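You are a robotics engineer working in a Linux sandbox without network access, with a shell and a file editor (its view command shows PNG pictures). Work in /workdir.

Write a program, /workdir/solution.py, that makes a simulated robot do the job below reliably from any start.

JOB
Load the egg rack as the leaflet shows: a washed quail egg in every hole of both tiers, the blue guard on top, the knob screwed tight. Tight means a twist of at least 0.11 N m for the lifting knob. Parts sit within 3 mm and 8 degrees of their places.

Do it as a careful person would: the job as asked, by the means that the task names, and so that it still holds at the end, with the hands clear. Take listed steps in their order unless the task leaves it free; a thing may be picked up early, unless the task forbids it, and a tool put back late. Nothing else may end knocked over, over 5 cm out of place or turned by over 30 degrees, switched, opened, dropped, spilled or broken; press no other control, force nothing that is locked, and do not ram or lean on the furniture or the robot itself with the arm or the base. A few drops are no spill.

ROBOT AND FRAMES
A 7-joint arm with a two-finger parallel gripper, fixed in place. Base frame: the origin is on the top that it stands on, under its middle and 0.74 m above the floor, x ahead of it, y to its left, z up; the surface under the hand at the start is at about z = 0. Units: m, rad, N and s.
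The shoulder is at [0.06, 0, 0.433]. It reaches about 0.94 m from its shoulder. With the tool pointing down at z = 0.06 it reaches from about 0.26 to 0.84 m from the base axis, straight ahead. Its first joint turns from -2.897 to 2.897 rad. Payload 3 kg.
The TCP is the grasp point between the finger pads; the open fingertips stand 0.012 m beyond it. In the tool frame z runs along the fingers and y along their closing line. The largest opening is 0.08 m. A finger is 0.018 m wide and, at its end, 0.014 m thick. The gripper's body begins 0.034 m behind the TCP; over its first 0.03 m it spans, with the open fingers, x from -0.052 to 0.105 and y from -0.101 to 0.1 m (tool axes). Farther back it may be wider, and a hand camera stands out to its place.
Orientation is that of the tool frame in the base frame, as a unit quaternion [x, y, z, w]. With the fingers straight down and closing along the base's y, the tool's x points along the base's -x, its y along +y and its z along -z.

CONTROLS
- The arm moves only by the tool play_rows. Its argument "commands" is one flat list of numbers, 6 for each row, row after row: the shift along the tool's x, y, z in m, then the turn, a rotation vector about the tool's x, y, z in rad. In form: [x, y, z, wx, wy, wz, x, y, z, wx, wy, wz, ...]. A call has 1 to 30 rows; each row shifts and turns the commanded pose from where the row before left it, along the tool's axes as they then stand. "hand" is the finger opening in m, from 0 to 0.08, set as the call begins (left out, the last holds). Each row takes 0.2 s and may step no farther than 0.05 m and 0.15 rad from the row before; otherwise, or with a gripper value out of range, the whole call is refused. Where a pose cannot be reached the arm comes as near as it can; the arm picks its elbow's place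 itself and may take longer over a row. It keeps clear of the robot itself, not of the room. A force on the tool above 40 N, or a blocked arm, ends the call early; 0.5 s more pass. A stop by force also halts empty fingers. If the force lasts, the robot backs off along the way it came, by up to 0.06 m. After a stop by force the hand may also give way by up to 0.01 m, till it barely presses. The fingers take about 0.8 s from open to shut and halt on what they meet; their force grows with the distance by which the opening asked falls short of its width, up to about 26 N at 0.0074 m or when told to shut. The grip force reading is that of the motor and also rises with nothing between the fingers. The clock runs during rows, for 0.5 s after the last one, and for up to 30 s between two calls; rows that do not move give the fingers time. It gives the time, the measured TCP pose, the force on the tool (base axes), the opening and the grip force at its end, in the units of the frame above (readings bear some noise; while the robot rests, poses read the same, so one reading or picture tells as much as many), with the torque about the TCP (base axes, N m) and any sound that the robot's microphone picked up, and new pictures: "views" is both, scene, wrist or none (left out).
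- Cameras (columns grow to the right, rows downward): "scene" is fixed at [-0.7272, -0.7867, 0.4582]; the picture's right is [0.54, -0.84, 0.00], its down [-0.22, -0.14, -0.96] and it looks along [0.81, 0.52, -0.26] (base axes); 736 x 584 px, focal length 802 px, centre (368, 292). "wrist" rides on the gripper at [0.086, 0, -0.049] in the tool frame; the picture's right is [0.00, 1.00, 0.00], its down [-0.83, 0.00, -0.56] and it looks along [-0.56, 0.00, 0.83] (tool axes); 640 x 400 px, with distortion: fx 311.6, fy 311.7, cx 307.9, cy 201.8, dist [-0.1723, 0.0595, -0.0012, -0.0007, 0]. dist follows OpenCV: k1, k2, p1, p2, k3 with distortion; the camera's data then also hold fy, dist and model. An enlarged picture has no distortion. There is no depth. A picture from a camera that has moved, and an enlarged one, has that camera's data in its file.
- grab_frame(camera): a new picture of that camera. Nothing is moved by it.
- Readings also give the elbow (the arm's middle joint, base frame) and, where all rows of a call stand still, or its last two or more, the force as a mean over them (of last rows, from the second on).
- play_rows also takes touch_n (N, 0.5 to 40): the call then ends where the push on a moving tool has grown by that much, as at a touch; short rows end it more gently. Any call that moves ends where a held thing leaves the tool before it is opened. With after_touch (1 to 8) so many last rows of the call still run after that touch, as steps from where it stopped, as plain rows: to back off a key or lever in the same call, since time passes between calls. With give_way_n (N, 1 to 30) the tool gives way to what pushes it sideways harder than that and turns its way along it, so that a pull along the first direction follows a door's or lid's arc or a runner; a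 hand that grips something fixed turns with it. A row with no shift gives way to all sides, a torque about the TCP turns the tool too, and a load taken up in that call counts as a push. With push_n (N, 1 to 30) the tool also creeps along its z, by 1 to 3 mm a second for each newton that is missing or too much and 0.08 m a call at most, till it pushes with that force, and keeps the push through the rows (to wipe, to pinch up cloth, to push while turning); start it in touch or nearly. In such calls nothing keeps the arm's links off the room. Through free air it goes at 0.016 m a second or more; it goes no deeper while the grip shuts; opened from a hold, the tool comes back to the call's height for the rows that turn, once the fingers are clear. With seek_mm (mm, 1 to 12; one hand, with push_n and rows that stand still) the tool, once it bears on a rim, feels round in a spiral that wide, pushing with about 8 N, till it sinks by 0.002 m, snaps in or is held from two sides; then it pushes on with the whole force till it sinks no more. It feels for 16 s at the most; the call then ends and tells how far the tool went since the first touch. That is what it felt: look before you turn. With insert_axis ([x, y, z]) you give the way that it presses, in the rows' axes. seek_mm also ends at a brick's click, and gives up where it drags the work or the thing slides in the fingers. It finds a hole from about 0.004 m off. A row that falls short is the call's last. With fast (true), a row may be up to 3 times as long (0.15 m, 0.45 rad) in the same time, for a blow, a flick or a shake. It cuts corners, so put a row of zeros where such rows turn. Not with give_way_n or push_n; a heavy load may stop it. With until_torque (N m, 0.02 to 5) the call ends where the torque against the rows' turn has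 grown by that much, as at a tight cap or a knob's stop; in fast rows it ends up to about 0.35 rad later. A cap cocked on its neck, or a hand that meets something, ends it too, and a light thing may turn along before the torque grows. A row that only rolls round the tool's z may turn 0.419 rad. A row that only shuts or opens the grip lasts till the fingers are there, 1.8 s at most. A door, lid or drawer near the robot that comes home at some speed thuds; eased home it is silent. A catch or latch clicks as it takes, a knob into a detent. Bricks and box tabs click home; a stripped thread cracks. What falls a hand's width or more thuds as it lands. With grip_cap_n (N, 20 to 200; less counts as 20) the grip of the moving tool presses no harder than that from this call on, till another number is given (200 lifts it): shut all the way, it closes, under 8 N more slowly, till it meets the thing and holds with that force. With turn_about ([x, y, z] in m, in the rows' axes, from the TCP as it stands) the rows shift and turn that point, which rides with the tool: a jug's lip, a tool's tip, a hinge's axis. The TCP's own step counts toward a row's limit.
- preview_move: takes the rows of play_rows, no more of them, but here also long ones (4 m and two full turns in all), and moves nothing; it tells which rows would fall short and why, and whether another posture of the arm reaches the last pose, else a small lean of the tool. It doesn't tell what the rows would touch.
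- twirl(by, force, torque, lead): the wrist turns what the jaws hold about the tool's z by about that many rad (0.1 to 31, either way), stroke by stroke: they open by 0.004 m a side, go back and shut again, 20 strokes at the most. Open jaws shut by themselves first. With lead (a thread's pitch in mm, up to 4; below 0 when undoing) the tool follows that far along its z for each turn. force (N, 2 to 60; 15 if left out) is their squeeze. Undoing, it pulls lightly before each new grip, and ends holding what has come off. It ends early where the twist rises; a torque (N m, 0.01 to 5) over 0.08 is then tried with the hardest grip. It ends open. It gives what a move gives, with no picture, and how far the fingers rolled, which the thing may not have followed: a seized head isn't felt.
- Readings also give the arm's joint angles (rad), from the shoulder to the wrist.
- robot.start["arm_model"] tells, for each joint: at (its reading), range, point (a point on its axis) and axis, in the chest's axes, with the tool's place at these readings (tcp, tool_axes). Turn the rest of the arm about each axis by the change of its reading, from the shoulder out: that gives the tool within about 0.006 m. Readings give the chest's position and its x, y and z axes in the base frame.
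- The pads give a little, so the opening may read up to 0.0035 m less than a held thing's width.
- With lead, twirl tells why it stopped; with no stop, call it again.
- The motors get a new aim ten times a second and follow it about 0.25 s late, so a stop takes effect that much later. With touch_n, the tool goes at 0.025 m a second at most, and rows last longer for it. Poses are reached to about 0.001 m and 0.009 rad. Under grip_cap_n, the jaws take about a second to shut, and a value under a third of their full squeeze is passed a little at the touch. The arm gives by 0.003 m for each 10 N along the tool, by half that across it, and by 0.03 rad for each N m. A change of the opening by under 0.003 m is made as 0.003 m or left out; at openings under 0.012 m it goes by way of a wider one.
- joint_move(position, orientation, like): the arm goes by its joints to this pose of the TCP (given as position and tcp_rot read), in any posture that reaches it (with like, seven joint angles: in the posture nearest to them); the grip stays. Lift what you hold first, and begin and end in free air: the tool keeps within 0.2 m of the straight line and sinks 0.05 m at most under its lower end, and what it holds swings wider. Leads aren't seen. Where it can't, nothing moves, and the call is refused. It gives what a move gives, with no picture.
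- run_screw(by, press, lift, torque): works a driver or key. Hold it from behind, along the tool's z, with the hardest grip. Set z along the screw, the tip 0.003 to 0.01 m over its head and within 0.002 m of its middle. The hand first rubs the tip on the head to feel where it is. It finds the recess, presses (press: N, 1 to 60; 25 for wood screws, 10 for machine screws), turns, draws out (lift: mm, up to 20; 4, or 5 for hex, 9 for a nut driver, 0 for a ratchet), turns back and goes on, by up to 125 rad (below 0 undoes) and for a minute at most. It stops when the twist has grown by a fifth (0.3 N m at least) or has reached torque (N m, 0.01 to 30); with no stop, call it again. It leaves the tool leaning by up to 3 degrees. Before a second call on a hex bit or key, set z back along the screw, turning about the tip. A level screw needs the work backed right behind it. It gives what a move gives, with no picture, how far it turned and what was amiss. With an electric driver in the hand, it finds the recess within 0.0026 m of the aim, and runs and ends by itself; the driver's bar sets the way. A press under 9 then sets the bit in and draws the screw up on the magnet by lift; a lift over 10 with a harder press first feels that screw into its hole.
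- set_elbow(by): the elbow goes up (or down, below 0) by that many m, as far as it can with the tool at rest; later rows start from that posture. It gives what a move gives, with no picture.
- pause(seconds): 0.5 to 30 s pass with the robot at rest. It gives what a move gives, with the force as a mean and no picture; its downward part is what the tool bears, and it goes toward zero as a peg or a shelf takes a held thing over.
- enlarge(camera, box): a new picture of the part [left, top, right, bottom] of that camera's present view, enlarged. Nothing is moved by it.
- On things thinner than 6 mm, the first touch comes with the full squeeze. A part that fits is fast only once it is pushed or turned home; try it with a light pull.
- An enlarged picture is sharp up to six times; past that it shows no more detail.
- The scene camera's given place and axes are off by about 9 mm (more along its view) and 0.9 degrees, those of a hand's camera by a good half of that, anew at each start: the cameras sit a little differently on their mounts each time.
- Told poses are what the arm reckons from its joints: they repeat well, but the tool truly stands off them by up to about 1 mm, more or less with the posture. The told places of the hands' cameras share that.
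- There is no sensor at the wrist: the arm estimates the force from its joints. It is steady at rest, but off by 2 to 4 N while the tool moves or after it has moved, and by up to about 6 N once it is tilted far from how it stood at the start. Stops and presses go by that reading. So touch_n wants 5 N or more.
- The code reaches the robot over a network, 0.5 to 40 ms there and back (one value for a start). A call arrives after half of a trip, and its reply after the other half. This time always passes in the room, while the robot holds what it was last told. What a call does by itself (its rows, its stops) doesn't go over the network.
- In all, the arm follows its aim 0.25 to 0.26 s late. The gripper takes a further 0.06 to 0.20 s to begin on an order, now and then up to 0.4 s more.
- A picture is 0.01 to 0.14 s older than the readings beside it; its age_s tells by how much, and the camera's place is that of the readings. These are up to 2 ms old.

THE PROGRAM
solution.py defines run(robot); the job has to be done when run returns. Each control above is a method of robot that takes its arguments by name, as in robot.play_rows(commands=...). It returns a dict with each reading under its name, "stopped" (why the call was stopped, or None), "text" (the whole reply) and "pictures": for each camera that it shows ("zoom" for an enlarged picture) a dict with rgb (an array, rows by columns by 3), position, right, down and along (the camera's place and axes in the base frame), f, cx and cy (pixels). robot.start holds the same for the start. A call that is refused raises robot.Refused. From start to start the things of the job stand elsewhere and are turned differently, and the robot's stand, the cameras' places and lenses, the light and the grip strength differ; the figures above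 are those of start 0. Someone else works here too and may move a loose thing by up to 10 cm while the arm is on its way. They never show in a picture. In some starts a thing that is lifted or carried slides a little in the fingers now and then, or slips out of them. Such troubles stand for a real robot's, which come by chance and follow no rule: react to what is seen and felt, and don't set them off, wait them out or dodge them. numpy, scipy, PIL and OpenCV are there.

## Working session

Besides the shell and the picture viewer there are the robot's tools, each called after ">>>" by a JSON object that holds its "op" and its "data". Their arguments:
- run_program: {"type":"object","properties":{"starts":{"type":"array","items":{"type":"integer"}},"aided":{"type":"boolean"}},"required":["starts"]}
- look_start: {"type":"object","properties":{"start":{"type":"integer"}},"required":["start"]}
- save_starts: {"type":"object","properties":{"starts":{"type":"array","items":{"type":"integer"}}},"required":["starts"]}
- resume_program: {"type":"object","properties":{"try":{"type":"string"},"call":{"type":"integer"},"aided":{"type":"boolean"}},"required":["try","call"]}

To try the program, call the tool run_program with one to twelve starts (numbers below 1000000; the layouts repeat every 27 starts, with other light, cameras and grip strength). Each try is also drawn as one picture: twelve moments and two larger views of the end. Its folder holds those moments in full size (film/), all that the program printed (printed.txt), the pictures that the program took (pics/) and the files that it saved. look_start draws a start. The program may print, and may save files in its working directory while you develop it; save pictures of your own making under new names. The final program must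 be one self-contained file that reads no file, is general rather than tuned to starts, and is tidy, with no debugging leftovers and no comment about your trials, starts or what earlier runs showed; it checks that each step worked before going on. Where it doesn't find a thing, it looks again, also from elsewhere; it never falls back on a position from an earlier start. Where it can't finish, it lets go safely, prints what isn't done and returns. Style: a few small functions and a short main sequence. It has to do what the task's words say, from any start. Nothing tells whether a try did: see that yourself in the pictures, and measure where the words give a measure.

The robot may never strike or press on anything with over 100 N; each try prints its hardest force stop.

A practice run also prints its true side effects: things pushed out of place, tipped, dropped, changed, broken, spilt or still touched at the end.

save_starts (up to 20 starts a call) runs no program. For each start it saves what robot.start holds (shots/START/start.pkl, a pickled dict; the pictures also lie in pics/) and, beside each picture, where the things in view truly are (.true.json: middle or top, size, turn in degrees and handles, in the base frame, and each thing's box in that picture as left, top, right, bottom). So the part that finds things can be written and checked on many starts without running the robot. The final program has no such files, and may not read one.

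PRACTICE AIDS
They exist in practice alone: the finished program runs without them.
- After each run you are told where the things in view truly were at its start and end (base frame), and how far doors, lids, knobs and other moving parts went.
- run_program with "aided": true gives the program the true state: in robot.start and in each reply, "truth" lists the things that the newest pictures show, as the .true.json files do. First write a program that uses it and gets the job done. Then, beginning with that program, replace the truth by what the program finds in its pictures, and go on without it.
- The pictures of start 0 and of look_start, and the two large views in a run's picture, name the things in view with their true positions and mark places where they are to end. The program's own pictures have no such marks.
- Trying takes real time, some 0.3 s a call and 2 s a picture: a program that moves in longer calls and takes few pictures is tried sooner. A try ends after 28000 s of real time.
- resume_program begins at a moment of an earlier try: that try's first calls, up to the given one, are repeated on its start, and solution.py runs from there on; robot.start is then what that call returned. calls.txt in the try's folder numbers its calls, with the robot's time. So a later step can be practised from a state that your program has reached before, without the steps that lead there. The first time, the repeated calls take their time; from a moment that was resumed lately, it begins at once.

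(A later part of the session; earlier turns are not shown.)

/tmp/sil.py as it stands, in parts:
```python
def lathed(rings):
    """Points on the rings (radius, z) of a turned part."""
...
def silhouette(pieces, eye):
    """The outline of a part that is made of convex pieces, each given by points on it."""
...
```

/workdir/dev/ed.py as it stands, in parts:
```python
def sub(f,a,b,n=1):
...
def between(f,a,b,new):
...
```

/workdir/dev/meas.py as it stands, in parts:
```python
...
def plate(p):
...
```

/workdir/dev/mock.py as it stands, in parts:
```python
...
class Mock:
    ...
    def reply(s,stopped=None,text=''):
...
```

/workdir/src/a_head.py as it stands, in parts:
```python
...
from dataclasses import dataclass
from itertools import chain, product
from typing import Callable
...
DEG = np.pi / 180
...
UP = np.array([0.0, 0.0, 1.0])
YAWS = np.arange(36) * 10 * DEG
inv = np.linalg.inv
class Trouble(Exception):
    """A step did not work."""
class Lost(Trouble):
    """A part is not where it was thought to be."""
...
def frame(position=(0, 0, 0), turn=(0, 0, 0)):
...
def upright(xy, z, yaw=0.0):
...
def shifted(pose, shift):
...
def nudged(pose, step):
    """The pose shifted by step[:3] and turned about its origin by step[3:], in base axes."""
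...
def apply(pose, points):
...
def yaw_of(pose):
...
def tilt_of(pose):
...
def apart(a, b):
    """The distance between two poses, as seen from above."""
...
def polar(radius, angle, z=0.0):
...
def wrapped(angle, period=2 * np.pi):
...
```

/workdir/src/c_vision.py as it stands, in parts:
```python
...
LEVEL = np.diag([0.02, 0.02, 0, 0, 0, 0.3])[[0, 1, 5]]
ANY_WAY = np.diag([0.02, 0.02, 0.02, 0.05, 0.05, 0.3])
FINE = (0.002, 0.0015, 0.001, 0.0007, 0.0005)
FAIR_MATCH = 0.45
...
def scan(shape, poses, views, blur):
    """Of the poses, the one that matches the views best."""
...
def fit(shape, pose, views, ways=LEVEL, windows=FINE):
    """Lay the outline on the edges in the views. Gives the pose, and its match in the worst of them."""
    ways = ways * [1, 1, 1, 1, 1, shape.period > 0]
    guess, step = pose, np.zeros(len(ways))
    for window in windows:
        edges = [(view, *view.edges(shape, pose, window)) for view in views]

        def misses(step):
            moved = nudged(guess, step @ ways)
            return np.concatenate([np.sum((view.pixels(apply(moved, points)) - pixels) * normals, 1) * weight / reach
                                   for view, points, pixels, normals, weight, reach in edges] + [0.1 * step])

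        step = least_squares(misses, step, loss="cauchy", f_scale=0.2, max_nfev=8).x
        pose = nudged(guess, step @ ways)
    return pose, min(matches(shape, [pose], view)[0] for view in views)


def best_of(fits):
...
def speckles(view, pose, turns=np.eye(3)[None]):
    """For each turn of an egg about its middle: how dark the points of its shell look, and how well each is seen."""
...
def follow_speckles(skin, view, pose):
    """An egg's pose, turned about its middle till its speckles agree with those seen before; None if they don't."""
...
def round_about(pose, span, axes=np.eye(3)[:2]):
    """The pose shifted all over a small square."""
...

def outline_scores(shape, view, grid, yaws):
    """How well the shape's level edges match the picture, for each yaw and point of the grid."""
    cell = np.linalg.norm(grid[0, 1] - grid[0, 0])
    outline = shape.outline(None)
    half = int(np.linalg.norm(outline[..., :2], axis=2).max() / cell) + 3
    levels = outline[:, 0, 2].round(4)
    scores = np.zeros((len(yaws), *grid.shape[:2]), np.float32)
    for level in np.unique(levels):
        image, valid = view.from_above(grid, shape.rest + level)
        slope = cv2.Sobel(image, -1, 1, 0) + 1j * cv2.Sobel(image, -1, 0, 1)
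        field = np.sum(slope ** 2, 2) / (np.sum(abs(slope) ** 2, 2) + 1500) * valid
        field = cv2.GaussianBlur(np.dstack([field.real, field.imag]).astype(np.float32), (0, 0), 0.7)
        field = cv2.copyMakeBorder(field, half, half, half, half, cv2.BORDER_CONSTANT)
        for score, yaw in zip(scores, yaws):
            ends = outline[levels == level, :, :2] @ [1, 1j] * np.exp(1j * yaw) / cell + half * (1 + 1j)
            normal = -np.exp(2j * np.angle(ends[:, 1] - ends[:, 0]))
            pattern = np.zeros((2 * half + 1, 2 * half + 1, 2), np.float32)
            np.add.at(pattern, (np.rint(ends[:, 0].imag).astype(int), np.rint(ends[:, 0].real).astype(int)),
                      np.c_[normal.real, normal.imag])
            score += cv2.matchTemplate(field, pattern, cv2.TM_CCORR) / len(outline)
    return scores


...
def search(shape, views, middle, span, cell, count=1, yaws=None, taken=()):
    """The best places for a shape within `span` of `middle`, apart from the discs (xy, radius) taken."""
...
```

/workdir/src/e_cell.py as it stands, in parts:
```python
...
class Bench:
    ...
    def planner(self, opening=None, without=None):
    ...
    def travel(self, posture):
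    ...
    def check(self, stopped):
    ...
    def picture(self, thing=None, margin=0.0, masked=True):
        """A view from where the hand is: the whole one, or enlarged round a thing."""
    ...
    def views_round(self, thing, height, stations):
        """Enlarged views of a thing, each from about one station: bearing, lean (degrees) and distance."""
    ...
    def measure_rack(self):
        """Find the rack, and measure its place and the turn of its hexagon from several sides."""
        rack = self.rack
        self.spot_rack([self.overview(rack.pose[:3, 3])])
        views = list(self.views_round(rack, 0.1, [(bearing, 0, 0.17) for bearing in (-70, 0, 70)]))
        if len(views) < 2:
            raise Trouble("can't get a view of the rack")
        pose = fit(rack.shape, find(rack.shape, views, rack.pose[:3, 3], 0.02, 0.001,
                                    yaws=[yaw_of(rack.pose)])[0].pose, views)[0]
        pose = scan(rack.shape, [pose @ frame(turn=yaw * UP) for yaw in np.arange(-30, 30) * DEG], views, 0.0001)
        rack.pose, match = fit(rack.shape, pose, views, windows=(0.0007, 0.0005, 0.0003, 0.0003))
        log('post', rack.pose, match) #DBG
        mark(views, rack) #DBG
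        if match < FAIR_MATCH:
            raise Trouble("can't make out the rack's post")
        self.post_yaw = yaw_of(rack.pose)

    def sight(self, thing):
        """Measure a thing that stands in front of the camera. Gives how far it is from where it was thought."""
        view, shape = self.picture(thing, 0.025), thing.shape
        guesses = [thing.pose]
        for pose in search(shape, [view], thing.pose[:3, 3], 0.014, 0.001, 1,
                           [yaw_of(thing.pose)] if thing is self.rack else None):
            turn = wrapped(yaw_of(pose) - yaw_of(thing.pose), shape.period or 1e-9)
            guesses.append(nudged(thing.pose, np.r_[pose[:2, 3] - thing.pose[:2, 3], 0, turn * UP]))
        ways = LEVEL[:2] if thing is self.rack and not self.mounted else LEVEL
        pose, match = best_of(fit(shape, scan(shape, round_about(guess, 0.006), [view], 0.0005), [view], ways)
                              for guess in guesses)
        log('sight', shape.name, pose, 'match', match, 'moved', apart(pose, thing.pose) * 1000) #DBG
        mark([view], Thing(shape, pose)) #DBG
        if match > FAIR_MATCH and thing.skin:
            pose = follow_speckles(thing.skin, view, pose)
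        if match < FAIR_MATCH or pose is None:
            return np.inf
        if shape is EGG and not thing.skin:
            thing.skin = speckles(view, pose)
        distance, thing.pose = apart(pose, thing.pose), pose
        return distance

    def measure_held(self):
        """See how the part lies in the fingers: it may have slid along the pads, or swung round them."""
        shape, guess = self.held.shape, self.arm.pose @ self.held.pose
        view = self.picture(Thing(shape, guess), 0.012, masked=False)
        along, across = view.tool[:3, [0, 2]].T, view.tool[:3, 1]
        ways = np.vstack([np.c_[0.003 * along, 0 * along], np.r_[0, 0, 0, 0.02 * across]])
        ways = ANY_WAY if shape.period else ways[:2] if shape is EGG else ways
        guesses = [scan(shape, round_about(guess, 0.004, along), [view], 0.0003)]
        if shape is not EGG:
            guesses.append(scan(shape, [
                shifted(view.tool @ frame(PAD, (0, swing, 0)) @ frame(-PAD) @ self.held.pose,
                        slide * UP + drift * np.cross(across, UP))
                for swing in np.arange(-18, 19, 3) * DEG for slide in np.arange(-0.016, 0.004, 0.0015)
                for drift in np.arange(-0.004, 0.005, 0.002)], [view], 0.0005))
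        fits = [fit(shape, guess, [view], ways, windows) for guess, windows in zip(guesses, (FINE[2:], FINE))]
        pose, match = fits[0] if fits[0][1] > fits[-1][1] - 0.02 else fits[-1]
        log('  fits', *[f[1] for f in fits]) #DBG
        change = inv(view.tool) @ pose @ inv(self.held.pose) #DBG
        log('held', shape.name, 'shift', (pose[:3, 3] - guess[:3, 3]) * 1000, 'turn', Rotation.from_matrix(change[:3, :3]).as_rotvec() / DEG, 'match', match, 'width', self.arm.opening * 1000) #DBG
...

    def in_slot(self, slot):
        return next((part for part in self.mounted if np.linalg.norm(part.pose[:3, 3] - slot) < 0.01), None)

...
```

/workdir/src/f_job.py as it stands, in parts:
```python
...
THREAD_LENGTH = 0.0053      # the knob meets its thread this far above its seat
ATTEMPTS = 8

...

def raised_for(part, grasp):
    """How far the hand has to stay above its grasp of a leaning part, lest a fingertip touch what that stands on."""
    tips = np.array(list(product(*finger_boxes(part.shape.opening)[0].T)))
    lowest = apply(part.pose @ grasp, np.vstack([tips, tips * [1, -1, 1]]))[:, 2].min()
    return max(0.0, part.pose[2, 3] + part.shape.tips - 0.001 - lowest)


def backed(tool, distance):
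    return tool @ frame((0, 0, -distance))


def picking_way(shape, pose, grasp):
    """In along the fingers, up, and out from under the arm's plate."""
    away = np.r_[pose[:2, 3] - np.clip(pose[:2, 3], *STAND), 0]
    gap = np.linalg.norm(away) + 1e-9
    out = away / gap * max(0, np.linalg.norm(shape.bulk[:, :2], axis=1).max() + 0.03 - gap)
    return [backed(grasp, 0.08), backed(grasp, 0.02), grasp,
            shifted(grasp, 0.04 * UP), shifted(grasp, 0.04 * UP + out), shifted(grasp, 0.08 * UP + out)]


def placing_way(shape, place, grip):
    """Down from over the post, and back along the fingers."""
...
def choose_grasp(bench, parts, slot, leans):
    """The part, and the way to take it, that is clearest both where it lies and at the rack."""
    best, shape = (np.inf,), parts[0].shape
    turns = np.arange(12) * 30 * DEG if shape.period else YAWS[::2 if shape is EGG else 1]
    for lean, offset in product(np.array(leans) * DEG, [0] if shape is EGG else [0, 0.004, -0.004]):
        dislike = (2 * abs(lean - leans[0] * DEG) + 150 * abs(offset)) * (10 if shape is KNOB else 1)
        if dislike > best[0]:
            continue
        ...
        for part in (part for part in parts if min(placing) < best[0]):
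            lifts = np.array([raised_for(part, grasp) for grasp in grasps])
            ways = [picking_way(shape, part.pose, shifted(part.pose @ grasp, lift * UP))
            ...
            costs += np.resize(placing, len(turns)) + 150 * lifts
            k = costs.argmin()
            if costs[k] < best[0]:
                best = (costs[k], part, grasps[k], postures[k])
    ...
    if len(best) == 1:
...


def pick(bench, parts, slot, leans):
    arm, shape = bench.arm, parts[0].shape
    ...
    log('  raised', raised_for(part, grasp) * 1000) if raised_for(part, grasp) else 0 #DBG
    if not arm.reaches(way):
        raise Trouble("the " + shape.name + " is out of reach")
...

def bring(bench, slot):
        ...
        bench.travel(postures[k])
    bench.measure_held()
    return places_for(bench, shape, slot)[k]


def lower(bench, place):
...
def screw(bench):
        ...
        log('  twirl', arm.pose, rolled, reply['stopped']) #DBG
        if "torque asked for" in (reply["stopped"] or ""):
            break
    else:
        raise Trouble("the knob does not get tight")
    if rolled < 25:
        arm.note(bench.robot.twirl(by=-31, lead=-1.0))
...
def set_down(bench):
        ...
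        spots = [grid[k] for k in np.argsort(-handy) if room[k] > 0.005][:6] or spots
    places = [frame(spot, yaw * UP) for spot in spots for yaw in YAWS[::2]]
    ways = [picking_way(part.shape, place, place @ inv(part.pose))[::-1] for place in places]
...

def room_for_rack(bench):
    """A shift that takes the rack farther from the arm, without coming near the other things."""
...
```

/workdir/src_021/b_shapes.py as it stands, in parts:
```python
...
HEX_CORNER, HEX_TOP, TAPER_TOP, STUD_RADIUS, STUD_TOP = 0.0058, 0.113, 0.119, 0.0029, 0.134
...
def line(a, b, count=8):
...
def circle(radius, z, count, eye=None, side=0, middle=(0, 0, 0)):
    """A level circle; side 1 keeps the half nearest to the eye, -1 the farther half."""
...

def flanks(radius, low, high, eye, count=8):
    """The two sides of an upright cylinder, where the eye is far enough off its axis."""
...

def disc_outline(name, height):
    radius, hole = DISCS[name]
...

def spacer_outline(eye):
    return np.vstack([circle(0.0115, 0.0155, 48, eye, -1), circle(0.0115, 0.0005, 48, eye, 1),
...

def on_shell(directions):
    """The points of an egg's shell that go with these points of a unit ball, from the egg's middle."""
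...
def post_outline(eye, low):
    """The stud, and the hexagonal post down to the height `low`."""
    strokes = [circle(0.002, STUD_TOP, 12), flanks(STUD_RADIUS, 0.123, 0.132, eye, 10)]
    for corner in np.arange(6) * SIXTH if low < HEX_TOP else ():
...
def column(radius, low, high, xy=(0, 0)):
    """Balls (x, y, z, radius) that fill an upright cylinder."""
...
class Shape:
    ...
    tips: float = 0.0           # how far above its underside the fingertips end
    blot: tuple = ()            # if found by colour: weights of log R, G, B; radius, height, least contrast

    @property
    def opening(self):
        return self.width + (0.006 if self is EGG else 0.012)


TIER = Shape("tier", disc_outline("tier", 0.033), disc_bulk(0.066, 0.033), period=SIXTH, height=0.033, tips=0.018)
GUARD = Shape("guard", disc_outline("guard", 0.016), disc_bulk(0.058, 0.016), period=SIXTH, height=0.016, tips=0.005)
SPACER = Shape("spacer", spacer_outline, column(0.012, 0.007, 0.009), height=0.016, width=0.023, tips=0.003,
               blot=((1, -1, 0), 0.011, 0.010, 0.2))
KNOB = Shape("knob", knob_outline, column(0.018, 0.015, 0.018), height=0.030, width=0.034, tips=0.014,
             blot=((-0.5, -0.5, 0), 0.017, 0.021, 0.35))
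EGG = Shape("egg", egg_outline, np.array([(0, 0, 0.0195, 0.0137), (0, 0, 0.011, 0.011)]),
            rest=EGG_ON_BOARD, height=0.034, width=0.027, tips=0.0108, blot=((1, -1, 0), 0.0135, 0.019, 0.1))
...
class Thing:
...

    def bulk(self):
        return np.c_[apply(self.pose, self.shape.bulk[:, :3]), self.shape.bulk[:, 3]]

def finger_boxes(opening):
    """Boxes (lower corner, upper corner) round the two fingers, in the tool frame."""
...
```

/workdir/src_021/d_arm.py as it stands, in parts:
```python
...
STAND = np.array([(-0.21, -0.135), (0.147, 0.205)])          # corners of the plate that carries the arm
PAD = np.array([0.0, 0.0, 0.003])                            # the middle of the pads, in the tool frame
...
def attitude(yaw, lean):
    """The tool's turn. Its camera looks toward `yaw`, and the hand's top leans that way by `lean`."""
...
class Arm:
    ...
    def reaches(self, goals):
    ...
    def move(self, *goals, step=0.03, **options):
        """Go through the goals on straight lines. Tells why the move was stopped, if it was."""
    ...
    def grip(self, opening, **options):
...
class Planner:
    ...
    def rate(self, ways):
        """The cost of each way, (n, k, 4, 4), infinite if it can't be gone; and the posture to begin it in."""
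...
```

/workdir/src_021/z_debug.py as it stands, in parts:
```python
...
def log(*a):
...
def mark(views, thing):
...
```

View /workdir/v/a.png

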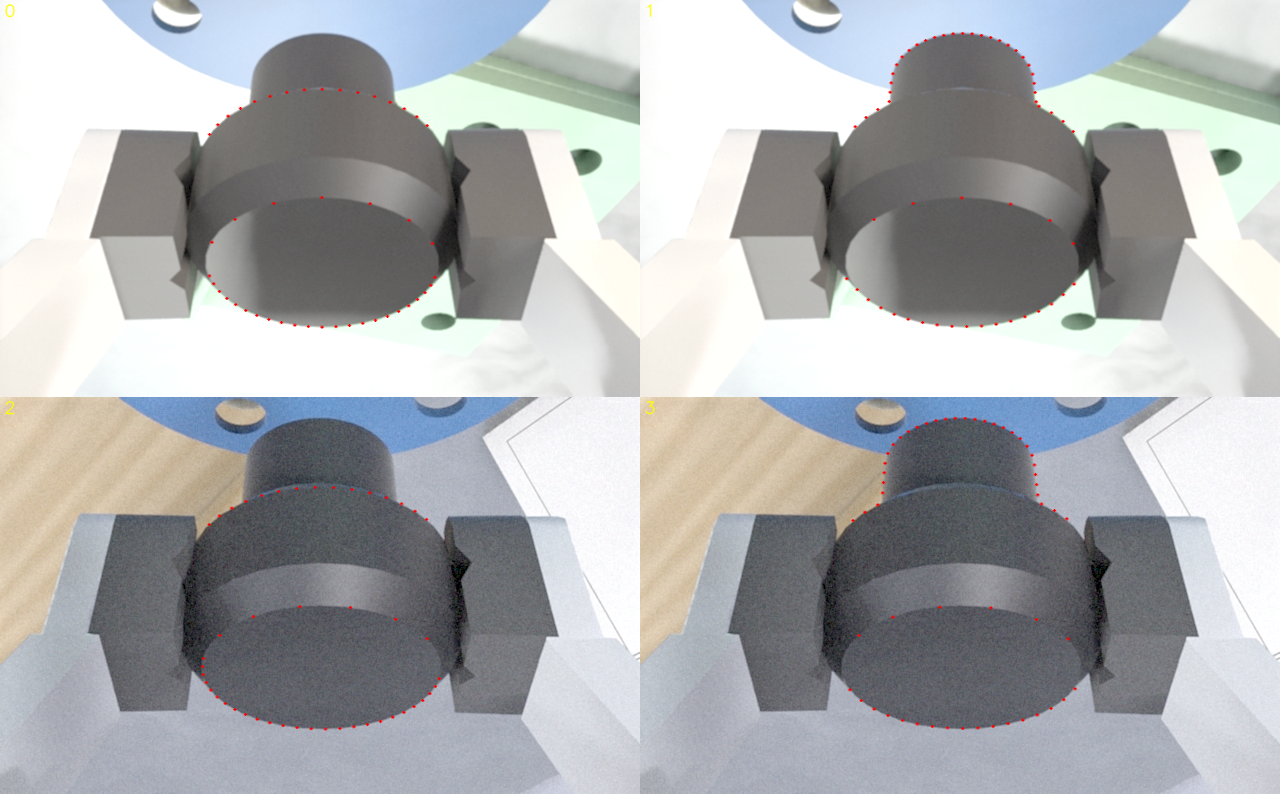

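```bash
cd /workdir && cp -r src src_022 && python3 - <<'EOF'
exec(open('/workdir/dev/ed.py').read())
sil=open('/tmp/sil.py').read()
between('b_shapes.py','def spacer_outline','def on_shell',sil+'''

SPACER_PIECES = [lathed([(0.011, 0), (0.0115, 0.0005), (0.0115, 0.0155), (0.011, 0.016)])]
KNOB_PIECES = [lathed([(0.0103, 0), (0.011, 0.0007), (0.011, 0.015)]),
               lathed([(0.014, 0.014), (0.017, 0.017), (0.017, 0.027), (0.014, 0.030)])]


def turned_outline(pieces, radius, z):
    """A silhouette, and the near half of a circle on the part's top where the eye sees that."""
    return lambda eye: np.vstack([silhouette(pieces, eye), circle(radius, z, 24 * int(eye[2] > z + 0.02), eye, 1)])


''')
between('b_shapes.py','def flanks','def disc_outline','''def flanks(radius, low, high, eye):
    """The two sides of an upright cylinder, where the eye is far enough off its axis."""
    off = radius / np.hypot(*eye[:2])
    if off > 0.4:
        return np.zeros((0, 2, 3))
    angles = np.arctan2(eye[1], eye[0]) + np.arccos(off) * np.array([-1, 1])
    return np.vstack([line(polar(radius, a, low), polar(radius, a, high), 10) for a in angles])


''')
sub('b_shapes.py','flanks(STUD_RADIUS, 0.123, 0.132, eye, 10)','flanks(STUD_RADIUS, 0.123, 0.132, eye)')
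sub('b_shapes.py','''radius, height, least contrast
''','''radius, height, least contrast
    pieces: tuple = ()          # if it may topple: its convex pieces,
    tilts: tuple = ()           # and the tilts (degrees) in which it comes to rest
''')
sub('b_shapes.py','''        return self.width + (0.006 if self is EGG else 0.012)
''','''        return self.width + (0.006 if self is EGG else 0.012)

    def underside(self, pose):
        return min((apply(pose, piece)[:, 2].min() for piece in self.pieces), default=pose[2, 3])

    def resting(self, spot, turn):
        """Its pose when it is turned like this and rests with its middle over the spot."""
        pose = shifted(turn, -apply(turn, self.height / 2 * UP))
        return shifted(pose, spot - self.underside(pose) * UP)
''')
between('b_shapes.py','SPACER = Shape','EGG = Shape','''SPACER = Shape("spacer", turned_outline(SPACER_PIECES, 0.0062, 0.0147), column(0.012, 0.007, 0.009),
               height=0.016, width=0.023, tips=0.003, blot=((1, -1, 0), 0.011, 0.010, 0.2),
               pieces=SPACER_PIECES, tilts=(0, 90))
KNOB = Shape("knob", turned_outline(KNOB_PIECES, 0.014, 0.030), column(0.018, 0.015, 0.018),
             height=0.030, width=0.034, tips=0.014, blot=((-0.5, -0.5, 0), 0.017, 0.021, 0.35),
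             pieces=KNOB_PIECES, tilts=(0, 70.5, 90, 180))
''')
sub('b_shapes.py','''    def bulk(self):
        return np.c_''','''    def middle(self):
        return apply(self.pose, self.shape.height / 2 * UP)

    def bulk(self):
        return np.c_''')
sub('c_vision.py','shape.period > 0]','shape.period > 0 or tilt_of(pose) > 1]')
sub('c_vision.py','''def outline_scores(''','''def any_way_up(shape, spot, view):
    """Of the poses in which a part may have come to rest near a spot, the one that fits best; and its match."""
    fits = []
    for tilt in shape.tilts:
        turns = [frame(turn=yaw * UP) @ frame(turn=(0, tilt * DEG, 0)) for yaw in YAWS[::2 if tilt % 180 else 36]]
        poses = [pose for turn in turns for pose in round_about(shape.resting(spot, turn), 0.011)]
        fits.append(fit(shape, scan(shape, poses, [view], 0.0007), [view], windows=(0.003, 0.003) + FINE))
    log('  ways up', *[f[1] for f in fits]) #DBG
    return best_of(fits)


def outline_scores(''')
between('e_cell.py','    def sight(self','    def in_slot','''    def sight(self, thing):
        """Measure a thing that stands in front of the camera. Gives how far it is from where it was thought."""
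        view, shape, was = self.picture(thing, 0.025), thing.shape, thing.middle()
        spot, guesses = np.r_[was[:2], shape.underside(thing.pose)], [thing.pose]
        for pose in search(shape, [view], was, 0.014, 0.001, 1, [yaw_of(thing.pose)] if thing is self.rack else None):
            spot[:2], turn = pose[:2, 3], wrapped(yaw_of(pose) - yaw_of(thing.pose), shape.period or 1e-9)
            guesses.append(nudged(thing.pose, np.r_[spot[:2] - was[:2], 0, turn * UP]))
        ways = LEVEL[:2] if thing is self.rack and not self.mounted else LEVEL
        pose, match = best_of(fit(shape, scan(shape, round_about(guess, 0.006), [view], 0.0005), [view], ways)
                              for guess in guesses)
        if shape.tilts:
            pose, match = best_of([(pose, match + 0.04), any_way_up(shape, spot, view)])
        log('sight', shape.name, pose, 'match', match, 'moved', apart(pose, thing.pose) * 1000) #DBG
        mark([view], Thing(shape, pose)) #DBG
        if match < (0.6 if shape.tilts else FAIR_MATCH):
            return np.inf
        followed = follow_speckles(thing.skin, view, pose) if thing.skin else None
        thing.pose = pose if followed is None else followed
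        if shape is EGG and not thing.skin:
            thing.skin = speckles(view, pose)
        return np.linalg.norm(thing.middle() - was)

    def measure_held(self):
        """See how the part lies in the fingers: it may have slid along the pads, or swung round them."""
        shape, guess = self.held.shape, self.arm.pose @ self.held.pose
        view = self.picture(Thing(shape, guess), 0.014, masked=False)
        along, across = view.tool[:3, [0, 2]].T, view.tool[:3, 1]
        ways = np.vstack([np.c_[0.003 * along, 0 * along], np.r_[0, 0, 0, 0.02 * across]])
        ways = ANY_WAY if shape.period else ways[:2] if shape is EGG else ways
        near = scan(shape, round_about(guess, 0.004, along), [view], 0.0003)
        far = scan(shape, [shifted(view.tool @ frame(PAD, (0, swing * DEG, 0)) @ frame(-PAD) @ self.held.pose,
                                   slide * UP + drift * np.cross(across, UP))
                           for swing in ([0] if shape is EGG else range(-18, 19, 3))
                           for slide in np.arange(-0.016, 0.004, 0.0015)
                           for drift in np.arange(-0.008, 0.009, 0.002)], [view], 0.0005)
        near, far = fit(shape, near, [view], ways, FINE[2:]), fit(shape, far, [view], ways)
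        pose, match = near if near[1] > far[1] - 0.02 else far
        log('  fits', near[1], far[1]) #DBG
        change = inv(view.tool) @ pose @ inv(self.held.pose) #DBG
        log('held', shape.name, 'shift', (pose[:3, 3] - guess[:3, 3]) * 1000, 'turn', Rotation.from_matrix(change[:3, :3]).as_rotvec() / DEG, 'match', match, 'width', self.arm.opening * 1000) #DBG
        mark([view], Thing(shape, pose)) #DBG
        if match < FAIR_MATCH:
            raise Trouble("can't make out the " + shape.name + " in the hand")
        self.held.pose = inv(view.tool) @ pose

''')
sub('e_cell.py','''        views = list(self.views_round(rack, 0.1, [(bearing, 0, 0.17) for bearing in (-70, 0, 70)]))
''','''        stations = [(bearing, 0, 0.17) for bearing in (-70, 0, 70, 125, -125, 180)]
        views = list(islice(self.views_round(rack, 0.1, stations), 3))
''')
sub('a_head.py','import chain, product','import chain, islice, product')
sub('f_job.py','ATTEMPTS = 8','ATTEMPTS = 10')
between('f_job.py','def raised_for','def backed','''def raised_for(part, grasp):
    """How far the hand has to stay above its grasp of a leaning part, lest a fingertip touch what that rests on."""
    tips = np.array(list(product(*finger_boxes(part.shape.opening)[0].T)))
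    lowest = apply(part.pose @ grasp, np.vstack([tips, tips * [1, -1, 1]]))[:, 2].min()
    return max(0.0, part.shape.underside(part.pose) + (0.0098 if part.shape is EGG else 0.0025) - lowest)


def overturn(shape, grip):
    """By how much the hand falls short of holding a toppled part upright, when it leans as far as it may."""
    lean = np.arctan2(grip[0, 2], -grip[2, 2])
    return np.clip(lean, -20 * DEG, 45 * DEG) - lean if shape.tilts else 0.0


def awkward(part):
    """Whether the part in the hand has to be taken anew before it can go on."""
    if part.shape is KNOB:
        return part.pose[2, 2] > -np.cos(7 * DEG) or abs(part.pose[0, 3]) > 0.003
    return abs(overturn(part.shape, part.pose)) > 10 * DEG


''')
sub('f_job.py','''def picking_way(shape, pose, grasp):
    """In along the fingers, up, and out from under the arm's plate."""
    away = np.r_[pose[:2, 3] - np.clip(pose[:2, 3], *STAND), 0]
    gap = np.linalg.norm(away) + 1e-9
    out = away / gap * max(0, np.linalg.norm(shape.bulk[:, :2], axis=1).max() + 0.03 - gap)
    return [backed(grasp, 0.08), backed(grasp, 0.02), grasp,
            shifted(grasp, 0.04 * UP), shifted(grasp, 0.04 * UP + out), shifted(grasp, 0.08 * UP + out)]
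''','''def picking_way(part, grasp):
    """In along the fingers, up, and out from under the arm's plate."""
    tool = shifted(part.pose @ grasp, raised_for(part, grasp) * UP)
    away = np.r_[part.pose[:2, 3] - np.clip(part.pose[:2, 3], *STAND), 0]
    gap = np.linalg.norm(away) + 1e-9
    out = away / gap * max(0, np.linalg.norm(part.shape.bulk[:, :2], axis=1).max() + 0.03 - gap)
    return [backed(tool, 0.08), backed(tool, 0.02), tool,
            shifted(tool, 0.04 * UP), shifted(tool, 0.04 * UP + out), shifted(tool, 0.08 * UP + out)]


def rate_picking(bench, part, grasps):
    costs, postures = bench.planner(part.shape.opening, part).rate([picking_way(part, grasp) for grasp in grasps])
    return costs + [150 * raised_for(part, grasp) for grasp in grasps], postures
''')
between('f_job.py','            lifts = np.array','            k = costs.argmin()\n            if costs[k] < best[0]','''            costs, postures = rate_picking(bench, part, grasps)
            costs += np.resize(placing, len(turns))
''')
between('f_job.py','def pick(bench','    if not arm.reaches(way)','''def choose_rescue(bench, part):
    """The way to take a toppled part from which the hand can turn it most nearly upright."""
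    waist = apply(part.pose, (part.shape.height - 0.008) * UP)
    yaws = np.arctan2(-part.pose[0, 1], part.pose[1, 1]) + YAWS[::18 if tilt_of(part.pose) > 1 else 2]
    tools = [attitude(yaw, lean * DEG) for yaw in yaws for lean in range(-20, 40, 5)]
    grasps = [inv(part.pose) @ shifted(tool, waist - apply(tool, PAD)) for tool in tools]
    costs, postures = rate_picking(bench, part, grasps)
    k = np.argmin(costs + [10 * abs(overturn(part.shape, inv(grasp))) for grasp in grasps])
    log('rescue', part.shape.name, costs[k], tools[k], overturn(part.shape, inv(grasps[k])) / DEG, postures[k]) #DBG
    if not np.isfinite(costs[k]):
        raise Lost("there is no clear way to take the toppled " + part.shape.name)
    return part, grasps[k], postures[k]


def pick(bench, parts, slot, leans):
    arm, shape, toppled = bench.arm, parts[0].shape, parts[0].pose[2, 2] < 0.5
    part, grasp, posture = choose_rescue(bench, parts[0]) if toppled else choose_grasp(bench, parts, slot, leans)
    bench.travel(posture)
    axis = part.pose[:3, 2]
    if bench.sight(part) > 0.02:
        raise Lost("the " + shape.name + " is not where it was")
    if axis @ part.pose[:3, 2] < 0.9:
        raise Trouble("the " + shape.name + " lies another way than was thought")
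    way = picking_way(part, grasp)
    log('  raised', raised_for(part, grasp) * 1000) if raised_for(part, grasp) else 0 #DBG
''')
sub('f_job.py','''    bench.measure_held()
    return places_for''','''    bench.measure_held()
    if awkward(bench.held):
        raise Trouble("the " + shape.name + " has slid in the fingers")
    return places_for''')
sub('f_job.py','''        if "torque asked for" in (reply["stopped"] or ""):
            break
''','''        if "torque asked for" in (reply["stopped"] or ""):
            break
        if "nothing" in (reply["stopped"] or ""):
            raise Lost("the knob has left the fingers")
''')
between('f_job.py','    places = [frame(spot, yaw','def room_for_rack','''    tip = inv(part.pose) @ frame(turn=(0, overturn(part.shape, part.pose), 0)) @ part.pose
    places = [Thing(part.shape, part.shape.resting(spot, frame(turn=yaw * UP) @ tip))
              for spot in spots for yaw in YAWS[::2]]
    costs, postures = rate_picking(bench, places, [inv(part.pose)])
    k = costs.argmin()
    if not np.isfinite(costs[k]):
        raise Trouble("there is no clear way to set the " + part.shape.name + " down")
    way = picking_way(places[k], inv(part.pose))
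    bench.travel(postures[k])
    bench.check(arm.move(*ways[k][1:3], step=0.015))
XXX
''')
EOF
grep -n "XXX" -B32 -A3 src/f_job.py
```

```text
231-
232-def take_out(bench, egg, pose, leans):
233-    """Lift an egg out of its hole again."""
234-    bench.unmount(egg)
235-    try:
236-        pick(bench, [Thing(EGG, pose, egg.skin)], egg.pose[:3, 3], leans)
237-    finally:
238-        if not bench.held:
239-            bench.mount_part(Thing(EGG, bench.rack.pose @ egg.pose, egg.skin))
240-
241-
242-def set_down(bench):
243-    """Stand an egg back where it came from, and another held part on a free spot of the tray."""
244-    arm, part, tray = bench.arm, bench.held, bench.scenery[0]
245-    spots = [bench.taken_from[:3, 3]]
246-    if part.shape is not EGG:
247-        radius = np.linalg.norm(part.shape.bulk[:, :2], axis=1).max()
248-        others = np.vstack([thing.bulk() for thing in [tray, *bench.loose]])
249-        grid = apply(tray.pose, [(x, y, TRAY_TOP) for x, y in product(np.arange(-0.08, 0.09, 0.02), repeat=2)])
250-        room = ball_gaps(grid[:, None], radius, others)
251-        handy = np.minimum(room, 0.04) - 0.1 * abs(np.linalg.norm(grid[:, :2] - SHOULDER, axis=1) - 0.4)
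252-        spots = [grid[k] for k in np.argsort(-handy) if room[k] > 0.005][:6] or spots
253-    tip = inv(part.pose) @ frame(turn=(0, overturn(part.shape, part.pose), 0)) @ part.pose
254-    places = [Thing(part.shape, part.shape.resting(spot, frame(turn=yaw * UP) @ tip))
255-              for spot in spots for yaw in YAWS[::2]]
256-    costs, postures = rate_picking(bench, places, [inv(part.pose)])
257-    k = costs.argmin()
258-    if not np.isfinite(costs[k]):
259-        raise Trouble("there is no clear way to set the " + part.shape.name + " down")
260-    way = picking_way(places[k], inv(part.pose))
261-    bench.travel(postures[k])
262-    bench.check(arm.move(*ways[k][1:3], step=0.015))
263:XXX
264-def room_for_rack(bench):
265-    """A shift that takes the rack farther from the arm, without coming near the other things."""
266-    here = bench.rack.pose[:3, 3]
```

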